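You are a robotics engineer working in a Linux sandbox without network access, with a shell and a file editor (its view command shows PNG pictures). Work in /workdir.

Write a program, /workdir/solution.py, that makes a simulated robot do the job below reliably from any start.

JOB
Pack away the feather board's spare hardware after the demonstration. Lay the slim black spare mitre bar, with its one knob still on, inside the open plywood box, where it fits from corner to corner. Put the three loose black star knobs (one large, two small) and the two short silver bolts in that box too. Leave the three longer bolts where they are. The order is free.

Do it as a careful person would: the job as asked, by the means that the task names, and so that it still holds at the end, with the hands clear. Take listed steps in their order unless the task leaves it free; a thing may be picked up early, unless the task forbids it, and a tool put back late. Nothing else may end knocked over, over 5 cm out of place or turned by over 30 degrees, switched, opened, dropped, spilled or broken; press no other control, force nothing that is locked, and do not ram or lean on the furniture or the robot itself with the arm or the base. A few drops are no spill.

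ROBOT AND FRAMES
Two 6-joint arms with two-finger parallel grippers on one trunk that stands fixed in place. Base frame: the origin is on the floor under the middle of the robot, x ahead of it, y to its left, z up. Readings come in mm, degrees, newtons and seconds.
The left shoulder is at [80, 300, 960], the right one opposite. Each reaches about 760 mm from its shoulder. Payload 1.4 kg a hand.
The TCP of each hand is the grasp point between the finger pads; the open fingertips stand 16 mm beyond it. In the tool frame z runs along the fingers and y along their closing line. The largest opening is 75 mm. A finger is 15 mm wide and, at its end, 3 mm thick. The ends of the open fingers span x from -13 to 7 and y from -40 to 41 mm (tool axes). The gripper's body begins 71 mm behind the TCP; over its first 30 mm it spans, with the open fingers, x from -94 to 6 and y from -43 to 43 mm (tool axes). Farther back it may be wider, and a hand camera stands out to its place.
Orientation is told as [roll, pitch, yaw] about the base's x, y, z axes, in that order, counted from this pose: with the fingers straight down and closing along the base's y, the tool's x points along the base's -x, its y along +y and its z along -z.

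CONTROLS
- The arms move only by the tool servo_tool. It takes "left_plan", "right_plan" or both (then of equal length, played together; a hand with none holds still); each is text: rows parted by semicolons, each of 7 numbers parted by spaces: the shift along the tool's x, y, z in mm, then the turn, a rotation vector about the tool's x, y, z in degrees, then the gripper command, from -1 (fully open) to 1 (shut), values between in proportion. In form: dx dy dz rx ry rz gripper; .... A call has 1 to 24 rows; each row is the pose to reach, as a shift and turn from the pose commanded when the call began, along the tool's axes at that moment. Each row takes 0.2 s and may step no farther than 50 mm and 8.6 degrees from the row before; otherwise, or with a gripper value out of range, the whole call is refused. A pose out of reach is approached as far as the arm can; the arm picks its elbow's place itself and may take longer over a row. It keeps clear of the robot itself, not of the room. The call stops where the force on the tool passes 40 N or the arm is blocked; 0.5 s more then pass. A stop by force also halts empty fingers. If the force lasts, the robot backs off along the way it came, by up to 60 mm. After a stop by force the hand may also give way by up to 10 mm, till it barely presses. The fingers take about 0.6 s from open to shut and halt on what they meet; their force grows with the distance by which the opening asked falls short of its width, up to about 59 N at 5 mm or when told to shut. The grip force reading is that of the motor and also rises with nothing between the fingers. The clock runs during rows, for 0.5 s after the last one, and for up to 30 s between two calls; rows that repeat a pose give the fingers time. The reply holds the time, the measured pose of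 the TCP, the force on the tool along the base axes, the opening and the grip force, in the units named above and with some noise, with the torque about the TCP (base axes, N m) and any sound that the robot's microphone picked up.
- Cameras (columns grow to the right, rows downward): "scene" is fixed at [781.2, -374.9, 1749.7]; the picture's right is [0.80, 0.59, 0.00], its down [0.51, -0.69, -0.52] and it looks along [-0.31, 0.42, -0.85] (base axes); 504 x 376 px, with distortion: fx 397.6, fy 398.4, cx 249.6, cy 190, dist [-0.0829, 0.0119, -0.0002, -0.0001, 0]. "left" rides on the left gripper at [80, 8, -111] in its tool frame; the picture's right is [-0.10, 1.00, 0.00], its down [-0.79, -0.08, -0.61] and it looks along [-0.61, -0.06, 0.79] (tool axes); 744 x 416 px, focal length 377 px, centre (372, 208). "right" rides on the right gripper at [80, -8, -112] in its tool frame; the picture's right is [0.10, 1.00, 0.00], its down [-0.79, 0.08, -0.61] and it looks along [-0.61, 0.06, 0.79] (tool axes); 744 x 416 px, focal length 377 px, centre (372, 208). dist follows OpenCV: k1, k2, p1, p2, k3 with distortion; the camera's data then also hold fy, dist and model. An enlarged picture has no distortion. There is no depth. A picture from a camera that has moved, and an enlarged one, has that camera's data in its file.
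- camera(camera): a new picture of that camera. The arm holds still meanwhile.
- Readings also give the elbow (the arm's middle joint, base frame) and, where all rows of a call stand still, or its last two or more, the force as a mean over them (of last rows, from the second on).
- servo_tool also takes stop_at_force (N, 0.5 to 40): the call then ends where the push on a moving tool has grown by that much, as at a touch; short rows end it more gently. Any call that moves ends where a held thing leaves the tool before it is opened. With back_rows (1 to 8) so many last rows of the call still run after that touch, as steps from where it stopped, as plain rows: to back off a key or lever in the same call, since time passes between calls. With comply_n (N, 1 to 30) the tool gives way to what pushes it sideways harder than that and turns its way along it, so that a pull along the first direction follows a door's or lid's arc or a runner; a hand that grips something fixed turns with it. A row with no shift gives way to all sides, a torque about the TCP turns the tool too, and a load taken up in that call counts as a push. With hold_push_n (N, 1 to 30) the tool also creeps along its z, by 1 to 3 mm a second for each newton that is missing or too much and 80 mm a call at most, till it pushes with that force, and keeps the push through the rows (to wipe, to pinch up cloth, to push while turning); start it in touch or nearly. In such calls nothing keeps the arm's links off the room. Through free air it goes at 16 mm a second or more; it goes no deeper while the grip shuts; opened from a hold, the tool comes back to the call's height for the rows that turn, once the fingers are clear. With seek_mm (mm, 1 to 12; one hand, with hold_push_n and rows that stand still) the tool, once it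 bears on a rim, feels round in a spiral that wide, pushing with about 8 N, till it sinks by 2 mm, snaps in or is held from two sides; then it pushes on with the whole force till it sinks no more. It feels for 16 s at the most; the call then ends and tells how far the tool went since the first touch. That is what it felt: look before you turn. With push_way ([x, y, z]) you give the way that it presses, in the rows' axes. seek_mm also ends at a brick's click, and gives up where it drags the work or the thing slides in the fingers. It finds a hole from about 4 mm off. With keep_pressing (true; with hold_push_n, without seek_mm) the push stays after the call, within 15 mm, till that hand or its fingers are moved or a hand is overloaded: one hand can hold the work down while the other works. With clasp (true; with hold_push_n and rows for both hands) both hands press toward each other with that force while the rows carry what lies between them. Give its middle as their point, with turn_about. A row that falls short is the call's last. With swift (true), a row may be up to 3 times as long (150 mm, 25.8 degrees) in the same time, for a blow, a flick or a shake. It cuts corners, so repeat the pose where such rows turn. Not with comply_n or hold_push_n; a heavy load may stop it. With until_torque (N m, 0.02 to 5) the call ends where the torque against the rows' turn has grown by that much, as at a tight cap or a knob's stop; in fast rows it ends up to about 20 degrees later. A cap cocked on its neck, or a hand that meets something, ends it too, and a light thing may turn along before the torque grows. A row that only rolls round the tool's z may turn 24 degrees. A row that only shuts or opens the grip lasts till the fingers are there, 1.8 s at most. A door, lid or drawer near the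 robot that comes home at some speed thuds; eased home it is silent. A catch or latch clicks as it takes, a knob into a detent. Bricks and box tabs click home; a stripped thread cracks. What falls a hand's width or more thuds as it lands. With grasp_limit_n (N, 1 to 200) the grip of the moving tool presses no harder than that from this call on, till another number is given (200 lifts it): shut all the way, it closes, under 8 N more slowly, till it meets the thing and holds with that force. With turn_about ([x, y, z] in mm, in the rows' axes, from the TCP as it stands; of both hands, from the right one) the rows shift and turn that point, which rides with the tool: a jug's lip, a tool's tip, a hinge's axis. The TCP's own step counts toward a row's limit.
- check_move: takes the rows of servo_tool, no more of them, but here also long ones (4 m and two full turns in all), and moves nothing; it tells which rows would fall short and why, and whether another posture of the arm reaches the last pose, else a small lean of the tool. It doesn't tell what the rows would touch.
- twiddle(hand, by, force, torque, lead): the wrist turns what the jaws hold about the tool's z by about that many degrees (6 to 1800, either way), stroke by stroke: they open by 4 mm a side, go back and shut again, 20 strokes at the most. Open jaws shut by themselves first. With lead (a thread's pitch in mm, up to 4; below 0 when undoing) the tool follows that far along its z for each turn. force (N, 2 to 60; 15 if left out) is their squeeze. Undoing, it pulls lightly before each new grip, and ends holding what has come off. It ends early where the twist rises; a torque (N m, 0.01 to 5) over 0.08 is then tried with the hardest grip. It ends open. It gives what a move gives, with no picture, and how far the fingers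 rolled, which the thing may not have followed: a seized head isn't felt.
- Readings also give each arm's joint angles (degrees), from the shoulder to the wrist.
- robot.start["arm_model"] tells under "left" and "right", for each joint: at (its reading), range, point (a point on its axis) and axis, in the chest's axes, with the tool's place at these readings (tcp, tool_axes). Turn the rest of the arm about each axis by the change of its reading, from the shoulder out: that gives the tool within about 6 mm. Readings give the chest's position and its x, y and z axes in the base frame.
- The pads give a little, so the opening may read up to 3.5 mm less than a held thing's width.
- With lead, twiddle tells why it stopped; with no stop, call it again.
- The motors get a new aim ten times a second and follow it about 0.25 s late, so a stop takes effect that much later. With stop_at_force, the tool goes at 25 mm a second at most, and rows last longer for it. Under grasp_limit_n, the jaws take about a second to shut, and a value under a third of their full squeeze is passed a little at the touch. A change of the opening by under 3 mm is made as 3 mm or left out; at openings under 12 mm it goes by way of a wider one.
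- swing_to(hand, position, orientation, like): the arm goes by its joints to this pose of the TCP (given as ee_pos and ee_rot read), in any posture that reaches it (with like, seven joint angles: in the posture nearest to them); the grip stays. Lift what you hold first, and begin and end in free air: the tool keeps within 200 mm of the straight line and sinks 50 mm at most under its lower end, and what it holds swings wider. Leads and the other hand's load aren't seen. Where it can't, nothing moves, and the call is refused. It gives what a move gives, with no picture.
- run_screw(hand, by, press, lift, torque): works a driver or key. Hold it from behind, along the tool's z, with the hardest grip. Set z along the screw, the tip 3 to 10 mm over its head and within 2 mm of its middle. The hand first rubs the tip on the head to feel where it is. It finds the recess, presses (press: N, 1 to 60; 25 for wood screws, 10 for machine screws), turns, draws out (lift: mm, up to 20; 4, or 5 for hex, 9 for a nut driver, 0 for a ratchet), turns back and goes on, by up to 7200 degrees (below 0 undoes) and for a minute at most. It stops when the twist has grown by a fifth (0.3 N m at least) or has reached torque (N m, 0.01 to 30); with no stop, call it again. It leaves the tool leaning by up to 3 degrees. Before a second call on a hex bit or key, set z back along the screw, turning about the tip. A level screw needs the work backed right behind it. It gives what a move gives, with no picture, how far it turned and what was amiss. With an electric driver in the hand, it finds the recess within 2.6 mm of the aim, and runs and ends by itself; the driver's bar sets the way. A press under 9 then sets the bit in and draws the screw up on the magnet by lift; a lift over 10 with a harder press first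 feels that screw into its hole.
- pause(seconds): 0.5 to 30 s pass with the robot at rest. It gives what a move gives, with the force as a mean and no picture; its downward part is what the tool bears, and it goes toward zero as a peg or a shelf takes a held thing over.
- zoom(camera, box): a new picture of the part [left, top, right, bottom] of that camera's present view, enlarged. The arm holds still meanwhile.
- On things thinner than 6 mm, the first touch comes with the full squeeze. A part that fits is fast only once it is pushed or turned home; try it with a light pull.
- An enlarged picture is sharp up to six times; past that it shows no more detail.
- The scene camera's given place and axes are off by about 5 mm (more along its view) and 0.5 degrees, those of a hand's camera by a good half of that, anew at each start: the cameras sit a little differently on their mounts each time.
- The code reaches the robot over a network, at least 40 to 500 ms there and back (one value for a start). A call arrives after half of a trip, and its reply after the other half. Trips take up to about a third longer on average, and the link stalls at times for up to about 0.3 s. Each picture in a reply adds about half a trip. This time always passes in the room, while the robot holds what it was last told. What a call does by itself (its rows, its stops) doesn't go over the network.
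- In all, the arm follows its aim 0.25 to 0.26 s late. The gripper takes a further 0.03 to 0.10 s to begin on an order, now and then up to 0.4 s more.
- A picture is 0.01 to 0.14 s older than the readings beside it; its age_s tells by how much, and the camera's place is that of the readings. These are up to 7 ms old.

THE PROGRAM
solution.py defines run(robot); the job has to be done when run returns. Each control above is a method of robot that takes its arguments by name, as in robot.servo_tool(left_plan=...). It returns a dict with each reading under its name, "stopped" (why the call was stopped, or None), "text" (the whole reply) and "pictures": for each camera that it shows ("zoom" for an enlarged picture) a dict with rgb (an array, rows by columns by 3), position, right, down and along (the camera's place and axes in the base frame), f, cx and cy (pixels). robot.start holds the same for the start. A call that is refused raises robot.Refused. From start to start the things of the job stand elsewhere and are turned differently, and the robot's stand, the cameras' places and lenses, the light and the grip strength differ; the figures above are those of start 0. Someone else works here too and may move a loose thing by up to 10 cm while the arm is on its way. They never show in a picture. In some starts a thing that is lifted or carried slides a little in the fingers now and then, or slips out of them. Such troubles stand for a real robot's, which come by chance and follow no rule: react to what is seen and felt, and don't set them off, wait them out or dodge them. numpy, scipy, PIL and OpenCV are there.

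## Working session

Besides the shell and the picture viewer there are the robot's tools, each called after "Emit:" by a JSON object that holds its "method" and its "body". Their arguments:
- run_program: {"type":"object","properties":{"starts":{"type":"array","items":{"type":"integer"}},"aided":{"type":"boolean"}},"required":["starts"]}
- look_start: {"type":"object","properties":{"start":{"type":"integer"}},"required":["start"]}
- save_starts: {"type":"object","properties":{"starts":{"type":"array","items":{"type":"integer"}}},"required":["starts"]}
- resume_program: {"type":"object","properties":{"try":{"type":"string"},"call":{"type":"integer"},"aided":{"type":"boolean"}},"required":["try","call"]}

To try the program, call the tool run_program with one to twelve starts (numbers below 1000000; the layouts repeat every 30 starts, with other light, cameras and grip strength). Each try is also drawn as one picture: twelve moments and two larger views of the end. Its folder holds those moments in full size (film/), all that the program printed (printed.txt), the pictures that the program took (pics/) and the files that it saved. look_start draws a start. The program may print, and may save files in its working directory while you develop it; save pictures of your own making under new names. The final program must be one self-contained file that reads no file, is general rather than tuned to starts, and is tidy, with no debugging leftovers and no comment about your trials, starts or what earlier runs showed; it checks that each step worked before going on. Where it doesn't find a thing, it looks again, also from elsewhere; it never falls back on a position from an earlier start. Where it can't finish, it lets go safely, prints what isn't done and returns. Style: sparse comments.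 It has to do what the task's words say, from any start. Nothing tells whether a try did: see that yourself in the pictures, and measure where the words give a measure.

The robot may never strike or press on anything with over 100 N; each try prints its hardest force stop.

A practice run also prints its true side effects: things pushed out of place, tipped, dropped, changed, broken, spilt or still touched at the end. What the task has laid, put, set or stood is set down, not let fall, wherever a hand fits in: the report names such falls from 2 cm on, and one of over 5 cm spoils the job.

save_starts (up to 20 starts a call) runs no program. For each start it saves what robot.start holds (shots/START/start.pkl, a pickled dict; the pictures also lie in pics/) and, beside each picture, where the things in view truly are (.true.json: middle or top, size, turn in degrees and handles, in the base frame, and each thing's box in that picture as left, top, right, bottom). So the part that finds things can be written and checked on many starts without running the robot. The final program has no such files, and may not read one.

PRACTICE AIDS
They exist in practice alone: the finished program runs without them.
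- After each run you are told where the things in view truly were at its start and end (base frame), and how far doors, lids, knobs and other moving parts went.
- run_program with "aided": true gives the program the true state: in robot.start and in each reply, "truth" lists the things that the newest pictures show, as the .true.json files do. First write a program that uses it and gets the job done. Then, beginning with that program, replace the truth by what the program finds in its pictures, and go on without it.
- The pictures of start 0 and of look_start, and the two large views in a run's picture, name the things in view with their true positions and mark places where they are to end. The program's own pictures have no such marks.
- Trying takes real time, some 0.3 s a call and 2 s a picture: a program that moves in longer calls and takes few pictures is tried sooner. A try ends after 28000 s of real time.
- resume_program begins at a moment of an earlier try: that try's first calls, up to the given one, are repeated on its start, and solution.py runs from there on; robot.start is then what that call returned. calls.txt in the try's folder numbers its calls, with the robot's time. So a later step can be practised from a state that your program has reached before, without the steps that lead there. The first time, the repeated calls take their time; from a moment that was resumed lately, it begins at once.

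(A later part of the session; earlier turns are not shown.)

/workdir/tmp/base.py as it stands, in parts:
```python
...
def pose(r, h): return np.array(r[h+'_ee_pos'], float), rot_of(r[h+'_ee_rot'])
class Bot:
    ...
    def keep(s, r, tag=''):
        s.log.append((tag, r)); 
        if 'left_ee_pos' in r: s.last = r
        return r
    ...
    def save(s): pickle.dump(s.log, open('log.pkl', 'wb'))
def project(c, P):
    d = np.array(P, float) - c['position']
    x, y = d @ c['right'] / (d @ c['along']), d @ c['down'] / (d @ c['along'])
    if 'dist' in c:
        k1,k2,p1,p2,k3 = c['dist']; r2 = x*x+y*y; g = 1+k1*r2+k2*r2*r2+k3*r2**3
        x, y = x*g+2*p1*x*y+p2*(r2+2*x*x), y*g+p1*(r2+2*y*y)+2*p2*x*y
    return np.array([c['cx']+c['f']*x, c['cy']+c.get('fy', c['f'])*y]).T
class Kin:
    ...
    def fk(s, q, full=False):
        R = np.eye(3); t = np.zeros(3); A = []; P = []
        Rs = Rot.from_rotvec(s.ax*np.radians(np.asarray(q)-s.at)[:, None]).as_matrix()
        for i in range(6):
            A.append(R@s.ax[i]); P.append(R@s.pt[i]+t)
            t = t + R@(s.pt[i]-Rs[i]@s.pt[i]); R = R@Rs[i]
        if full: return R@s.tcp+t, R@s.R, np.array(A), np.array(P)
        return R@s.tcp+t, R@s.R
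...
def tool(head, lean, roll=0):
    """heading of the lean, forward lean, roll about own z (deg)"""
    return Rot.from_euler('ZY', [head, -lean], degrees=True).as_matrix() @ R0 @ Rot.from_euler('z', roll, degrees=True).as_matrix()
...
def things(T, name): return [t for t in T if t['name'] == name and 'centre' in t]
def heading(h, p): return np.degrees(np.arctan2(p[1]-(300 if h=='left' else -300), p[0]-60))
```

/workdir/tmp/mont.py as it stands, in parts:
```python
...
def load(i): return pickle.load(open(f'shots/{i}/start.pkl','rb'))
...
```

```bash
cd /workdir
python3 - <<'E'
import sys; sys.path.insert(0,'tmp')
from base import *
import cv2
from PIL import Image
ims=[]
for s in (1,10,15,29):
    L=pickle.load(open(f'runs/008_start{s}/log.pkl','rb'))
    R=[r['pictures']['right']['rgb'] for t,r in L if t.startswith('right:')]
    ims.append(np.hstack([R[0],R[-2],R[-1]]))
Image.fromarray(np.vstack(ims)).resize((1860,1387)).save('tmp/a.png')
E
cut -c1-100 runs/008_start29/moves.txt | head -14
```

```text
left [387. 298. 975.] 3 [-1.2 -0.6 -4.7] [0.0, 0.0, -2.0] None False 1.2
left [ 250.  430. 1030.] 10 [4.6 2.6 0.3] [3.1, 2.3, 3.2] None False 2.9
right [ 387. -299.  975.] 3 [ 0.4 -0.1 -4.5] [-1.6, -0.2, -3.2] None False 4.1
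right [ 250. -430. 1030.] 10 [ 3.  -2.   1.3] [2.6, 0.1, 3.1] None False 5.9
left [ 340.  300. 1080.] 17 [-0.1 -0.2 -1.6] [-0.2, -0.3, -0.2] None False 8.8
left [ 440.  280. 1130.] 30 [-1.1  0.   0.8] [-7.8, 1.3, -6.8] None False 10.3
left [ 330.  190. 1080.] 17 [2.6 0.8 0.3] [5.3, -1.4, 4.3] None False 12.0
left [ 481.  106. 1100.] 32 [-1.4  3.5  2.3] [-8.2, 4.5, -6.3] None False 13.8
left [ 581.   60. 1010.] 39 [0.1 1.6 4.8] [6.4, -2.6, 4.7] None False 15.3
left [ 380.  200. 1060.] 20 [ 0.5 -0.9 -1.7] [4.0, -2.4, 4.5] None False 17.4
left [ 550.  238. 1030.] 26 [ 0.6 -1.3  4.5] [-10.3, 0.0, -6.0] None False 18.9
left [597. 309. 980.] 28 [-3.3 -1.2  2. ] [2.7, -0.3, 1.0] None False 20.2
left [562. 396. 980.] 22 [ 0.4 -1.2 -2.5] [10.4, 1.9, 3.8] None False 21.5
left [483. 209. 980.] 20 [-1.1 -1.4 -2.7] [-2.4, 0.8, -1.9] None False 23.4
```

View /workdir/tmp/a.png

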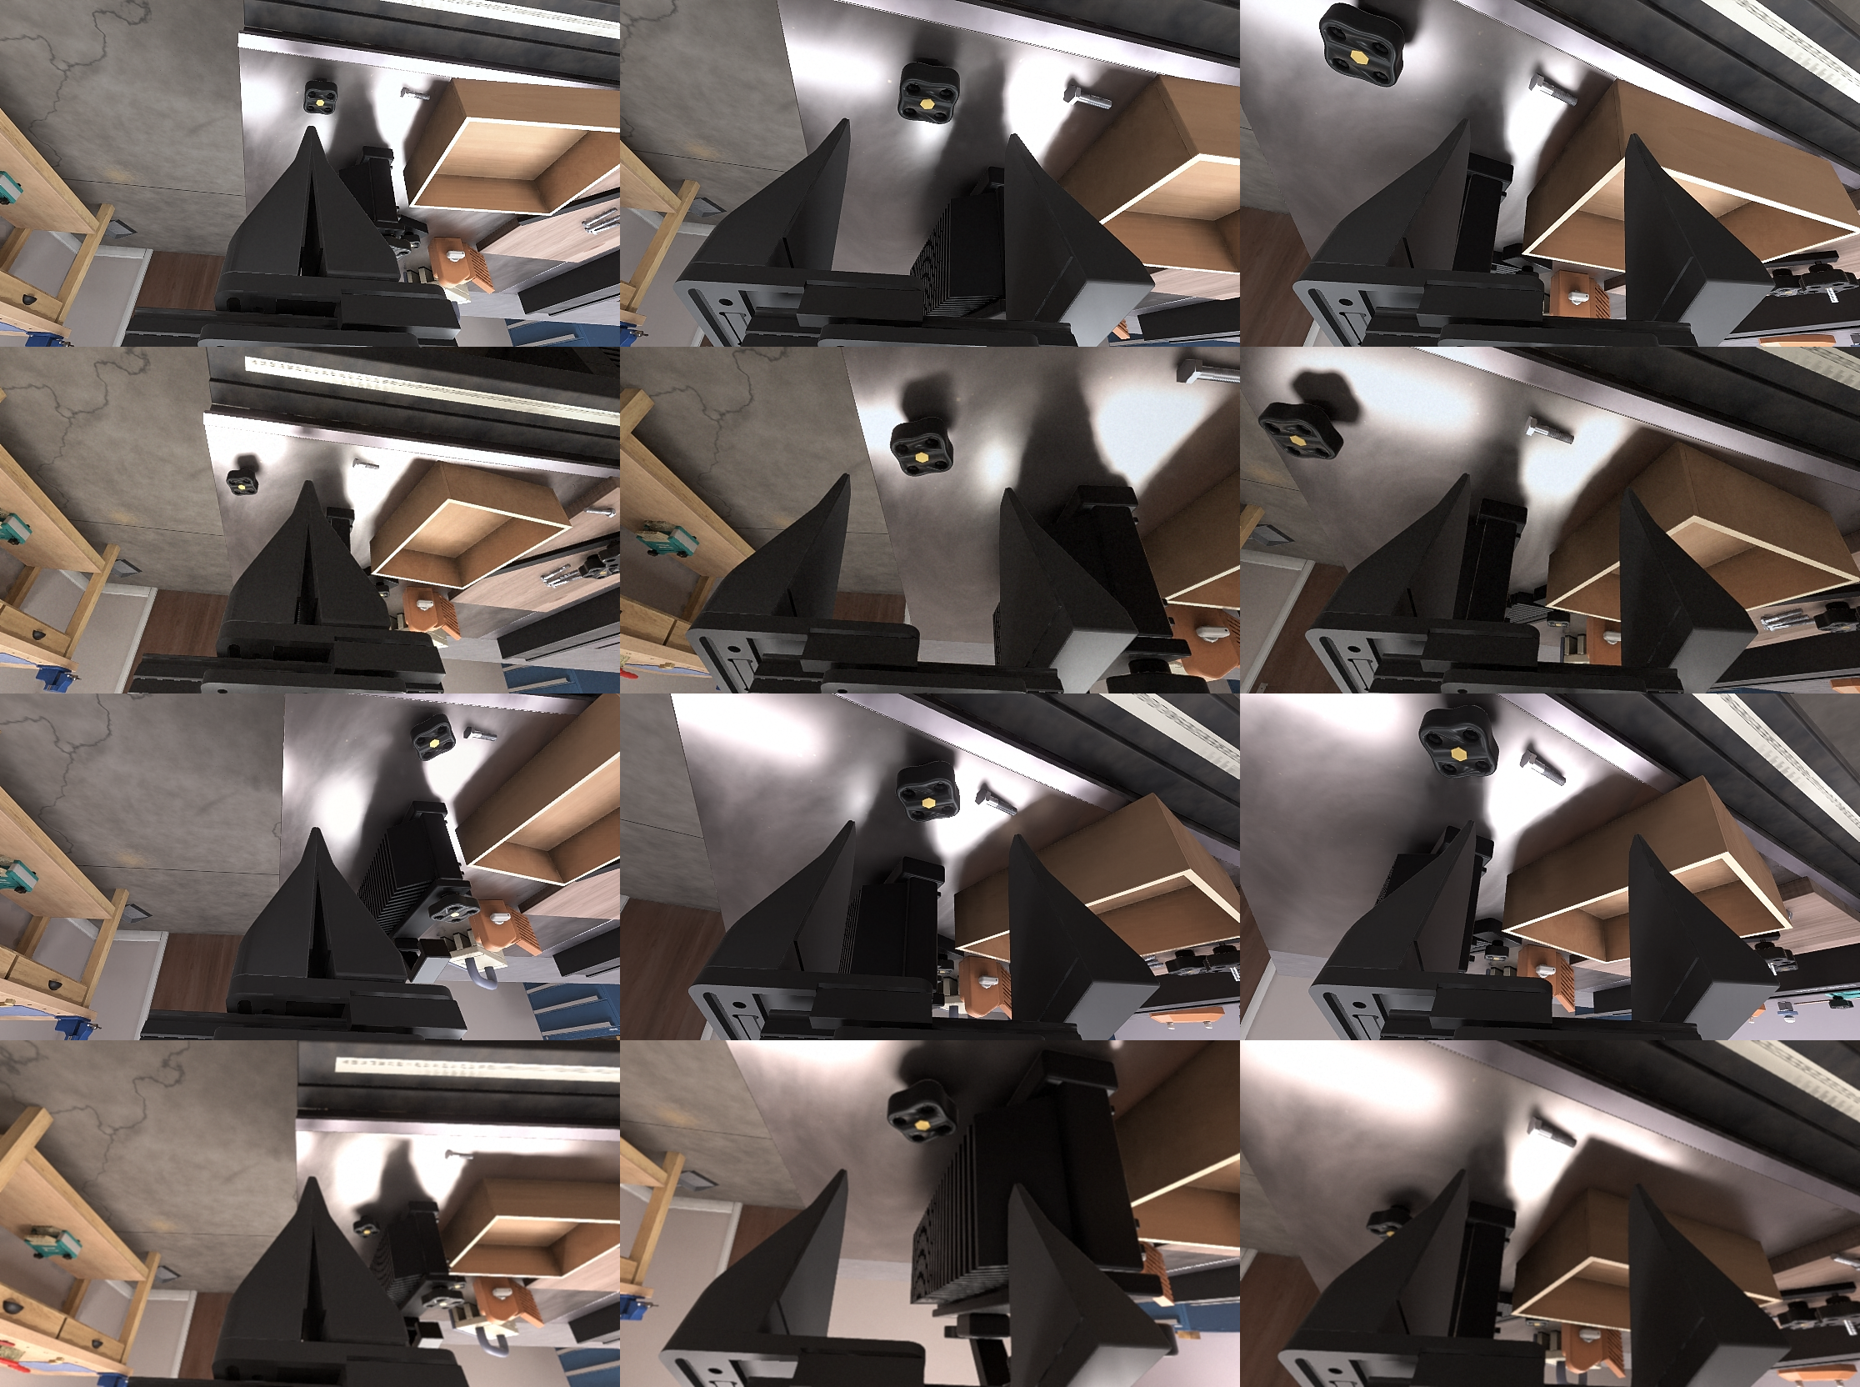

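```bash
cd /workdir; cat >> tmp/base.py <<'E'
import cv2
def rectify(c, z, x0, x1, y0, y1, s=1.0):
    X, Y = np.meshgrid(np.arange(x0, x1, s), np.arange(y0, y1, s), indexing='ij')
    P = np.stack([X, Y, 0*X+z], -1).reshape(-1,3)
    u = project(c, P); u[(P-c['position'])@c['along'] < 20] = -99
    u = u.reshape(X.shape+(2,)).astype(np.float32)
    ok = (u[...,0]>1)&(u[...,1]>1)&(u[...,0]<c['rgb'].shape[1]-1)&(u[...,1]<c['rgb'].shape[0]-1)
    return cv2.remap(c['rgb'], u[...,0]-.5, u[...,1]-.5, cv2.INTER_LINEAR), ok
E
python3 - <<'E'
import sys; sys.path.insert(0,'tmp')
from base import *
from PIL import Image
ims=[]
for s in (1,5,10,13,15,29):
    L=pickle.load(open(f'runs/008_start{s}/log.pkl','rb'))
    out=None
    for t,r in L:
        if t.startswith('scene:'):
            c=list(r['pictures'].values())[0]; im,ok=rectify(c,885,350,820,-450,500)
            if out is None: out=im
            out[ok]=im[ok]
    ims.append(out); print(s,sum(t=='scene:tile' for t,r in L))
Image.fromarray(np.vstack([np.hstack(ims[k:k+2]) for k in (0,2,4)])).save('tmp/a.png')
E
```

```text
1 4
5 6
10 5
13 3
15 4
29 8
```

View /workdir/tmp/a.png

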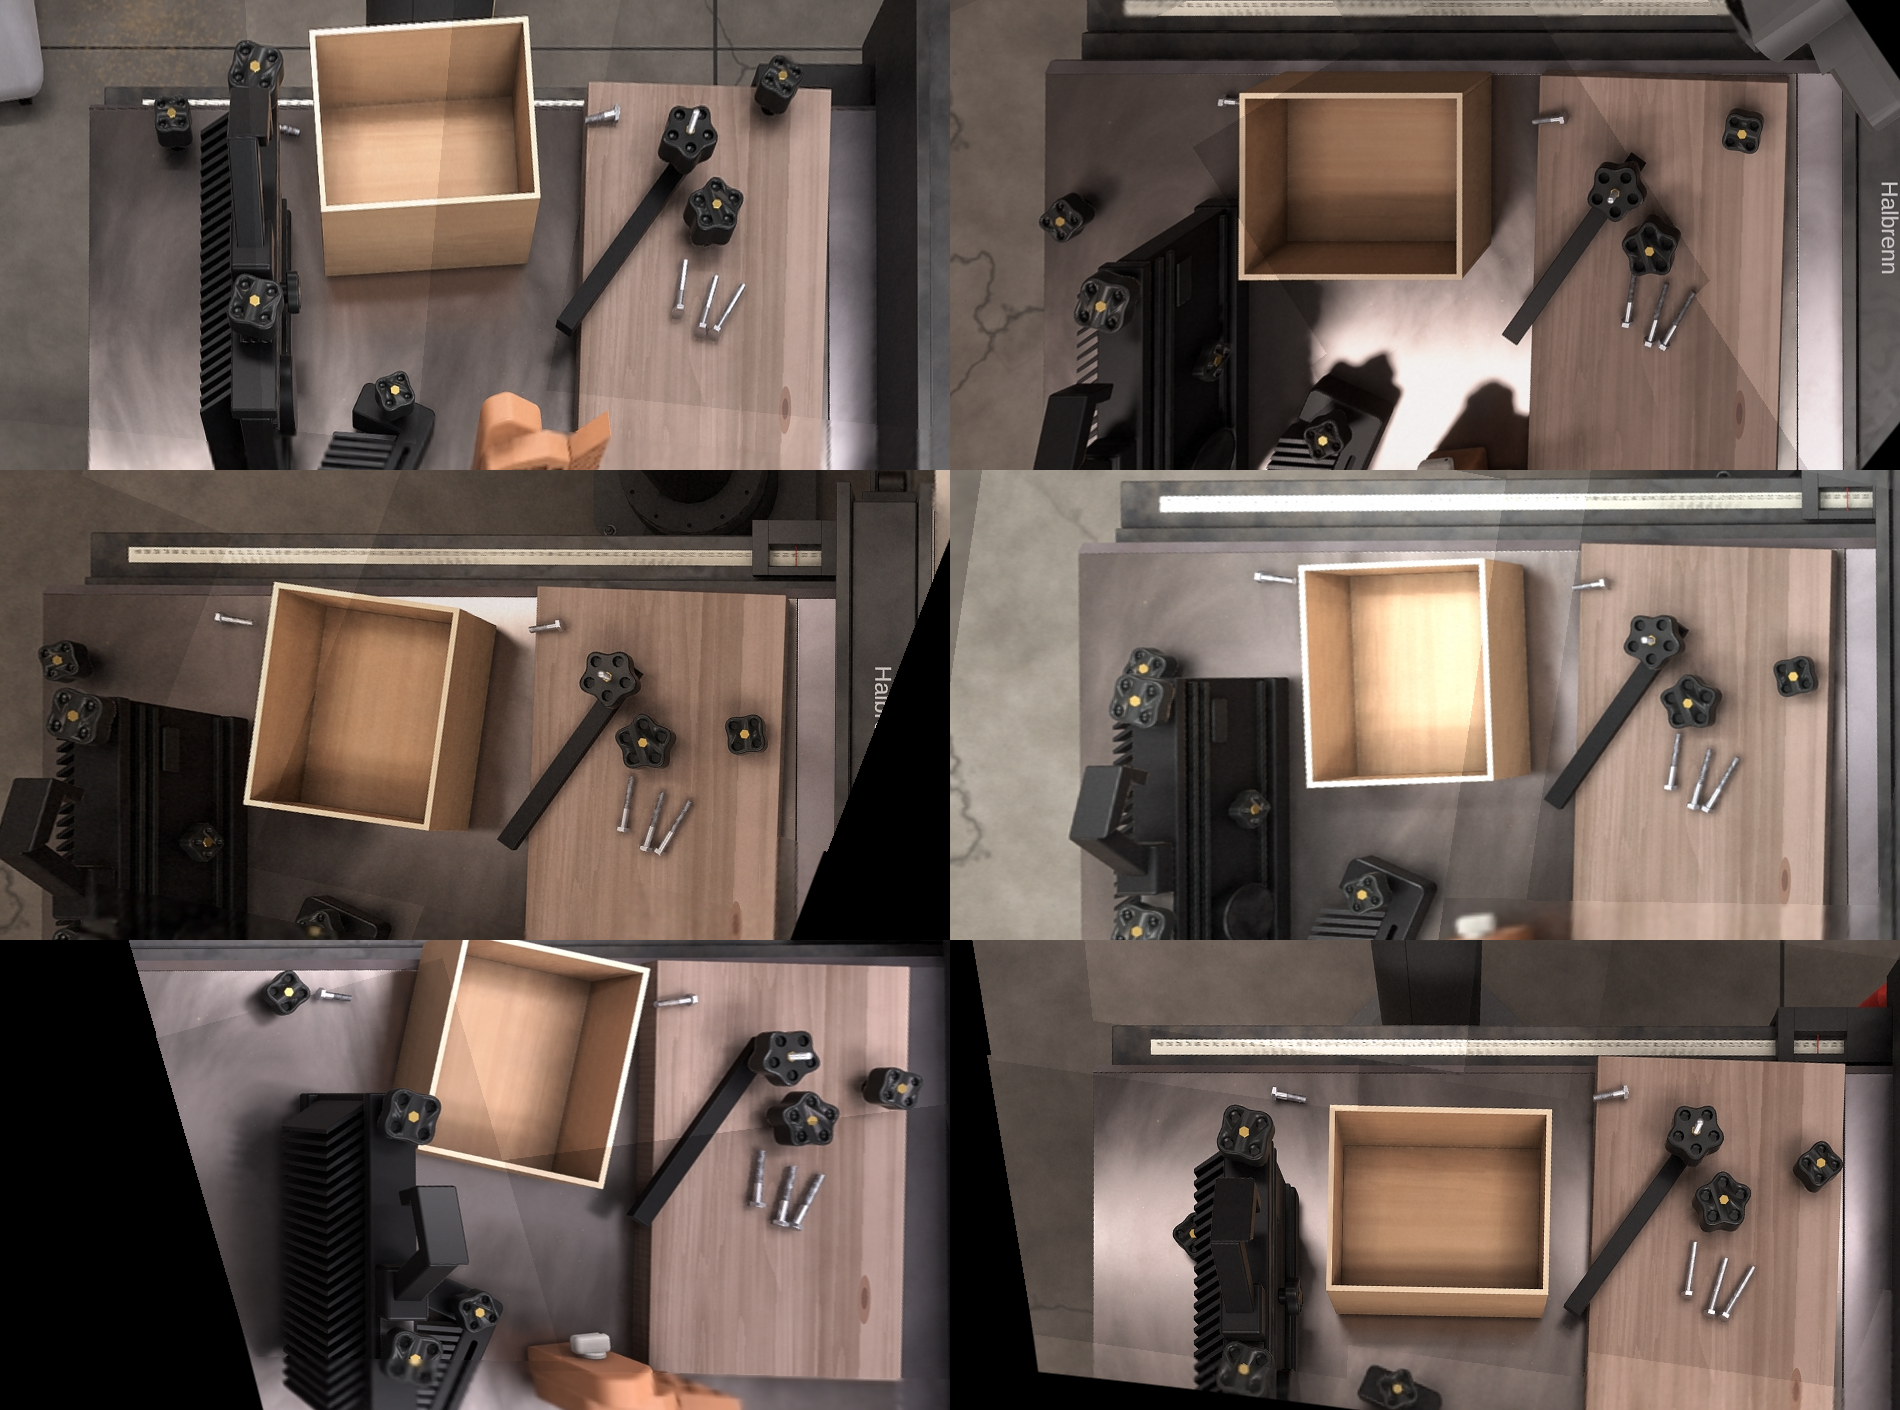

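```bash
cd /workdir; cat tmp/base.py > solution.py; cat >> solution.py <<'E'
def run(robot):
    b = Bot(robot); b.keep(robot.start, 'start')
    h = 'left'; k = Kin(robot.start, h); st = {'cmd': pose(robot.start, h), 'q': k.at.copy()}
    log = []; rng = np.random.default_rng(1)
    def goq(q, tag, n=None, grip=1, **kw):
        p, R = k.fk(q); p0, Rc = st['cmd']
        n = n or int(max(1, np.ceil(np.linalg.norm(p-p0)/36), np.ceil(Rot.from_matrix(R@Rc.T).magnitude()*57.3/6.5)))
        rows = []
        for i in range(1, n+1):
            pi, Ri = k.fk(st['q']+(q-st['q'])*i/n)
            rows.append(list(Rc.T@(pi-p0))+list(Rot.from_matrix(Rc.T@Ri).as_rotvec(degrees=True))+[grip])
        r = robot.servo_tool(**{h+'_plan': '; '.join(' '.join('%.3f' % v for v in r) for r in rows)}, **kw)
        st['cmd'] = (p, R); st['q'] = q
        log.append((tag, q, {a: v for a, v in r.items() if a not in ('truth','pictures')})); return r
    def ik(p, lean, roll=0): return k.ik(np.array(p,float), tool(heading(h,p), lean, roll), st['q'])[0]
    goq(ik(st['cmd'][0]+[0,0,90], 5), 'up')
    for i in range(14):
        q = ik([rng.uniform(380,520), rng.uniform(150,380), rng.uniform(1000,1040)], rng.uniform(26,36), rng.uniform(-30,30))
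        goq(q, 'big')
        for j in range(3): goq(st['q']+rng.normal(size=6)*rng.choice([.3,1]), 'small')
        if i % 4 == 0:
            r = robot.pause(seconds=2); log.append(('pause', st['q'], {a: v for a, v in r.items() if a not in ('truth','pictures')}))
    # touch tests on the free part of the panel
    P = things(robot.start['truth'], 'walnut panel')[0]['centre']; x, y = P[0]-150, P[1]+70
    goq(ik([x,y,990], 15), 'big')
    for z in (940, 925, 920, 915, 910, 905, 900, 895, 890, 885, 890, 895, 900, 905, 910, 915, 940): goq(ik([x,y,z], 15), f'z{z}')
    r = goq(ik([x,y,890], 15), 'stop', n=10, stop_at_force=8)
    st['cmd'] = pose(r, h); st['q'] = k.ik(*st['cmd'], st['q'])[0]
    goq(st['q'], 'still'); goq(ik([x,y,930], 15), 'up')
    way = list(np.round(st['cmd'][1].T @ [0,0,-1], 3))
    r = goq(st['q'], 'push', n=12, hold_push_n=3, push_way=way)
    st['cmd'] = pose(r, h); st['q'] = k.ik(*st['cmd'], st['q'])[0]
    goq(st['q'], 'still'); goq(st['q'], 'open', grip=0); goq(st['q'], 'shut', grip=1); goq(ik([x,y,930], 15), 'up'); goq(ik([x,y,990], 15), 'up')
    pickle.dump((robot.start, log), open('fr.pkl','wb'))
E
```

```text
(no output)
```

Emit:
{"method": "run_program", "body": {"starts": [0,2], "aided": true}}

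```text
start 0: the program ran to its end; ended at 94 s after 88 calls; force stops 0; side effects: none; picture: runs/009_start0/film.png
truly, at the start (base frame, mm): spare mitre bar middle [589.0, 127.0, 918.0], turned 144.0 degrees; plywood box top [510.0, -70.0, 875.0], turned 90.0 degrees; large star knob middle [577.0, 210.0, 905.0], turned 110.0 degrees; plywood box middle [510.0, -70.0, 901.0], turned 90.0 degrees; small four-lobed knob middle [458.0, -330.0, 883.0], turned 56.0 degrees; small four-lobed knob middle [589.0, 298.0, 903.0], turned 71.0 degrees; short hex bolt middle [462.0, 103.0, 894.0], turned 179.0 degrees; short hex bolt middle [452.0, -218.0, 874.0], turned -180.0 degrees; threaded star knob middle [518.0, 178.0, 918.0], turned 144.0 degrees; fence lock lever middle [277.0, 438.0, 772.0], turned to -0.0 degrees (shut 0.0, open 70.0); tall board far knob middle [570.0, -227.0, 1013.0], turned to 0.0 degrees (shut 0.0, open 270.0); walnut panel middle [627.0, 208.0, 880.0], turned 88.0 degrees; hex bolt middle [635.0, 183.0, 894.0], turned -94.0 degrees; hex bolt middle [658.0, 230.0, 894.0], turned -116.0 degrees; hex bolt middle [652.0, 210.0, 894.0], turned -102.0 degrees; tall board comb middle [696.0, -262.0, 939.0], slid to 0.0 (shut 0.0, open 9.0)
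truly, at the end (base frame, mm): spare mitre bar middle [589.0, 127.0, 918.0], turned 144.0 degrees; plywood box top [510.0, -70.0, 875.0], turned 90.0 degrees; large star knob middle [577.0, 210.0, 905.0], turned 110.0 degrees; plywood box middle [510.0, -70.0, 901.0], turned 90.0 degrees; small four-lobed knob middle [458.0, -330.0, 883.0], turned 56.0 degrees; small four-lobed knob middle [589.0, 298.0, 903.0], turned 71.0 degrees; short hex bolt middle [462.0, 103.0, 894.0], turned 178.0 degrees; short hex bolt middle [452.0, -218.0, 874.0], turned -180.0 degrees; threaded star knob middle [518.0, 178.0, 918.0], turned 144.0 degrees; walnut panel middle [627.0, 208.0, 880.0], turned 88.0 degrees; hex bolt middle [635.0, 181.0, 895.0], turned -47.0 degrees; hex bolt middle [657.0, 228.0, 895.0], turned -74.0 degrees; hex bolt middle [651.0, 207.0, 895.0], turned -51.0 degrees; tall board far knob middle [570.0, -227.0, 1013.0], turned to 0.0 degrees (shut 0.0, open 270.0); rip fence middle [695.0, 438.0, 896.0], slid to 0.0 (shut -90.0, open 360.0); tall board comb middle [696.0, -262.0, 939.0], slid to 0.0 (shut 0.0, open 9.0)
truly, parts that move: fence lock lever turns from 0 (shut) to 70 (open) degrees: -0 at the start, -0 to -0 on the way, -0 at the end; tall board far knob turns from 0 (shut) to 270 (open) degrees: 0 at the start, 0 to 0 on the way, 0 at the end; tall board comb slides from 0 (shut) to 9 (open) mm: 0 at the start, 0 to 0 on the way, 0 at the end; rip fence slides from -90 (shut) to 360 (open) mm: 0 at the start, 0 to 0 on the way, 0 at the end

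start 2: the program ran to its end; ended at 107 s after 88 calls; force stops 0; side effects: none; picture: runs/009_start2/film.png
truly, at the start (base frame, mm): spare mitre bar middle [589.0, 177.0, 918.0], turned 144.0 degrees; plywood box top [550.0, -17.0, 875.0], turned -92.0 degrees; large star knob middle [577.0, 260.0, 905.0], turned 110.0 degrees; plywood box middle [550.0, -17.0, 901.0], turned -92.0 degrees; small four-lobed knob middle [588.0, -307.0, 883.0], turned -29.0 degrees; small four-lobed knob middle [579.0, 342.0, 903.0], turned -19.0 degrees; short hex bolt middle [462.0, 153.0, 894.0], turned 179.0 degrees; short hex bolt middle [452.0, -168.0, 874.0], turned -180.0 degrees; fence lock lever middle [277.0, 488.0, 772.0], turned to -0.0 degrees (shut 0.0, open 70.0); threaded star knob middle [518.0, 228.0, 918.0], turned 144.0 degrees; tall board far knob middle [570.0, -177.0, 1013.0], turned to 0.0 degrees (shut 0.0, open 270.0); tall board comb middle [696.0, -212.0, 939.0], slid to 0.0 (shut 0.0, open 9.0); walnut panel middle [627.0, 258.0, 880.0], turned 88.0 degrees; tall black feather board middle [697.0, -177.0, 944.0], turned -180.0 degrees; hex bolt middle [635.0, 233.0, 894.0], turned -94.0 degrees; hold-down arm middle [672.0, -179.0, 1041.0], turned to -0.0 degrees (shut 0.0, open 60.0)
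truly, at the end (base frame, mm): spare mitre bar middle [589.0, 177.0, 918.0], turned 144.0 degrees; plywood box top [550.0, -17.0, 875.0], turned -92.0 degrees; large star knob middle [577.0, 260.0, 905.0], turned 110.0 degrees; plywood box middle [550.0, -17.0, 901.0], turned -92.0 degrees; small four-lobed knob middle [588.0, -307.0, 883.0], turned -29.0 degrees; small four-lobed knob middle [579.0, 342.0, 903.0], turned -19.0 degrees; short hex bolt middle [462.0, 153.0, 894.0], turned 178.0 degrees; short hex bolt middle [452.0, -168.0, 874.0], turned -180.0 degrees; threaded star knob middle [518.0, 228.0, 918.0], turned 144.0 degrees; walnut panel middle [627.0, 258.0, 880.0], turned 88.0 degrees; hex bolt middle [635.0, 232.0, 895.0], turned -86.0 degrees; hex bolt middle [657.0, 279.0, 895.0], turned -107.0 degrees; hex bolt middle [652.0, 258.0, 895.0], turned -93.0 degrees; tall board far knob middle [570.0, -177.0, 1013.0], turned to 0.0 degrees (shut 0.0, open 270.0); rip fence middle [695.0, 488.0, 896.0], slid to 0.0 (shut -90.0, open 360.0); plywood board middle [594.0, 603.0, 879.0], turned 90.0 degrees
truly, parts that move: fence lock lever turns from 0 (shut) to 70 (open) degrees: -0 at the start, -0 to -0 on the way, -0 at the end; tall board far knob turns from 0 (shut) to 270 (open) degrees: 0 at the start, 0 to 0 on the way, 0 at the end; tall board comb slides from 0 (shut) to 9 (open) mm: 0 at the start, 0 to 0 on the way, 0 at the end; hold-down arm turns from 0 (shut) to 60 (open) degrees: -0 at the start, -0 to -0 on the way, -0 at the end; rip fence slides from -90 (shut) to 360 (open) mm: 0 at the start, 0 to 0 on the way, 0 at the end
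```

```bash
cd /workdir; cat > tmp/fr.py <<'E'
import sys; sys.path.insert(0,'tmp')
from base import *
np.set_printoptions(suppress=True, linewidth=200, precision=2)
for s in (0,2):
    st, log = pickle.load(open(f'runs/009_start{s}/fr.pkl','rb')); k = Kin(st,'left')
    E=[];T=[];D=[];prev=k.at;tags=[]
    for tag,q,r in log:
        p,R = pose(r,'left'); qm = k.ik(p,R,q)[0]; _,_,A,P = k.fk(qm,True)
        tau = np.cross(A,p-P)@r['left_contact_force']/1000 + A@r['left_moment']
        if tag in('big','small'): E.append(q-qm); T.append(tau); D.append(qm-prev); tags.append(tag)
        elif s==0: print(tag, 'cmd', k.fk(q)[0], 'at', p, 'F', r['left_contact_force'], r['stopped'], r['t'], r['left_opening'])
        prev=qm
    E,T,D=map(np.array,(E,T,D))
    for j in range(6):
        a=np.polyfit(T[:,j],E[:,j],1); res=E[:,j]-np.polyval(a,T[:,j])
        print(s,j,'lag/tau',a,'res %.2f'%res.std(),'lag up',E[D[:,j]>.3,j].mean().round(2),E[D[:,j]>.3,j].std().round(2),'down',E[D[:,j]<-.3,j].mean().round(2),E[D[:,j]<-.3,j].std().round(2),'range',E[:,j].min().round(2),E[:,j].max().round(2))
E
python3 tmp/fr.py
```

```text
up cmd [397.7 299.6 977.4] at [396.4 299.  971. ] F [-0.7, -0.7, -2.8] None 1.2 0.0
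pause cmd [ 445.84  379.19 1009.99] at [ 446.9  378.5 1007. ] F [2.8, -0.2, 0.0] None 7.9 0.0
pause cmd [ 432.92  318.31 1026.93] at [ 433.   316.6 1024.1] F [2.9, -0.1, 1.1] None 27.0 0.0
pause cmd [ 419.65  264.29 1020.17] at [ 418.2  264.9 1018.5] F [-2.7, 0.0, -1.8] None 44.9 0.0
pause cmd [493.53 158.05 987.76] at [491.4 159.7 987.9] F [0.4, 0.3, -0.4] None 63.2 0.0
z940 cmd [477. 278. 940.] at [477.9 275.8 939.3] F [6.4, -0.7, 1.9] None 69.7 0.0
z925 cmd [477. 278. 925.] at [477.4 275.9 924.4] F [-0.2, -0.4, 0.6] None 70.5 0.0
z920 cmd [476.96 278.   920.01] at [477.8 275.7 920.7] F [5.3, -0.4, 1.4] None 71.3 0.0
z915 cmd [476.96 278.   915.01] at [477.6 275.6 916.3] F [2.6, 0.1, 2.8] None 72.1 0.0
z910 cmd [476.96 278.   910.01] at [477.4 276.2 912.5] F [1.3, -0.8, 1.2] None 72.9 0.0
z905 cmd [476.96 278.   905.01] at [477.4 276.1 908.1] F [-0.5, 0.6, 1.0] None 73.7 0.0
z900 cmd [476.96 278.   900.01] at [477.5 276.  907.8] F [3.6, -0.5, 5.8] None 74.5 0.0
z895 cmd [476.96 278.   895.01] at [477.5 276.2 907.6] F [5.1, -0.8, 7.5] None 75.2 0.0
z890 cmd [476.96 278.   890.01] at [477.1 275.7 907.2] F [-2.7, -0.7, 9.1] None 76.0 0.0
z885 cmd [476.96 278.   885.01] at [477.1 276.5 907. ] F [4.2, -0.3, 11.4] None 76.8 0.0
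z890 cmd [476.96 278.   890.  ] at [477.  276.4 907.3] F [1.1, -0.5, 7.5] None 77.6 0.0
z895 cmd [476.96 278.   895.  ] at [477.  276.4 907.5] F [-2.7, -0.6, 4.5] None 78.4 0.0
z900 cmd [476.96 278.   900.  ] at [476.9 276.  907.7] F [-7.4, -0.2, 0.8] None 79.2 0.0
z905 cmd [476.95 278.   905.  ] at [476.9 276.1 908.7] F [-5.3, -0.4, -1.4] None 80.0 0.0
z910 cmd [476.95 278.   910.  ] at [476.4 276.2 912. ] F [-4.6, 0.4, -1.6] None 80.8 0.0
z915 cmd [476.95 278.   915.  ] at [476.1 276.1 915.8] F [-5.6, 0.5, -1.4] None 81.5 0.0
z940 cmd [477. 278. 940.] at [476.1 276.3 937.8] F [-6.6, 0.7, -3.3] None 82.3 0.0
stop cmd [476.97 278.   889.96] at [475.6 276.6 908.3] F [-4.3, 0.4, -1.0] stopped in row 10 (left hand): the force on the tool changed by as much as was asked; the commanded pose now lies on the row's line, as far along as the tool got 85.0 0.0
still cmd [475.6 276.6 908.3] at [477.4 276.2 909.2] F [-4.9, 0.3, -1.3] None 85.8 0.0
up cmd [477. 278. 930.] at [478.7 277.1 929.3] F [-6.2, 0.7, -1.6] None 86.6 0.0
push cmd [477. 278. 930.] at [480.7 277.4 907.7] F [3.5, -0.3, 6.4] None 89.6 0.0
still cmd [480.7 277.4 907.7] at [480.7 277.4 907.7] F [2.6, -0.7, 5.7] None 90.4 0.0
open cmd [480.7 277.4 907.7] at [481.7 287.6 908.7] F [1.1, 2.6, 4.9] None 91.4 37.8
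shut cmd [480.7 277.4 907.7] at [482.  278.8 908. ] F [2.2, 0.5, 4.3] None 92.4 0.0
up cmd [477. 278. 930.] at [474.2 278.8 918.3] F [-3.9, 0.8, -1.2] None 93.2 0.0
up cmd [477. 278. 990.] at [475.  279.1 979.8] F [-9.9, -0.1, -4.0] None 94.2 0.0
0 0 lag/tau [-0.12 -0.02] res 0.17 lag up 0.15 0.11 down -0.22 0.1 range -0.37 0.32
0 1 lag/tau [ 0.29 -0.01] res 0.48 lag up 0.62 0.18 down -0.53 0.14 range -0.87 0.96
0 2 lag/tau [-0.18 -0.21] res 0.31 lag up 0.19 0.21 down -0.55 0.33 range -1.15 0.68
0 3 lag/tau [0.1  0.08] res 0.31 lag up 0.48 0.3 down -0.21 0.19 range -0.62 0.93
0 4 lag/tau [-0.74 -0.12] res 0.25 lag up 0.11 0.22 down -0.31 0.14 range -0.58 0.61
0 5 lag/tau [-1.9  -0.07] res 0.25 lag up 0.34 0.11 down -0.34 0.12 range -0.64 0.47
2 0 lag/tau [-0.34  0.05] res 0.17 lag up 0.22 0.11 down -0.19 0.11 range -0.37 0.48
2 1 lag/tau [ 0.22 -0.08] res 0.49 lag up 0.54 0.21 down -0.57 0.14 range -0.93 0.9
2 2 lag/tau [-0.2  -0.08] res 0.32 lag up 0.39 0.17 down -0.5 0.28 range -1.2 0.62
2 3 lag/tau [-0.    0.02] res 0.28 lag up 0.26 0.25 down -0.2 0.23 range -0.55 0.7
2 4 lag/tau [-0.54  0.01] res 0.29 lag up 0.3 0.19 down -0.25 0.23 range -0.56 0.62
2 5 lag/tau [-1.52 -0.01] res 0.22 lag up 0.31 0.09 down -0.28 0.08 range -0.49 0.49
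```

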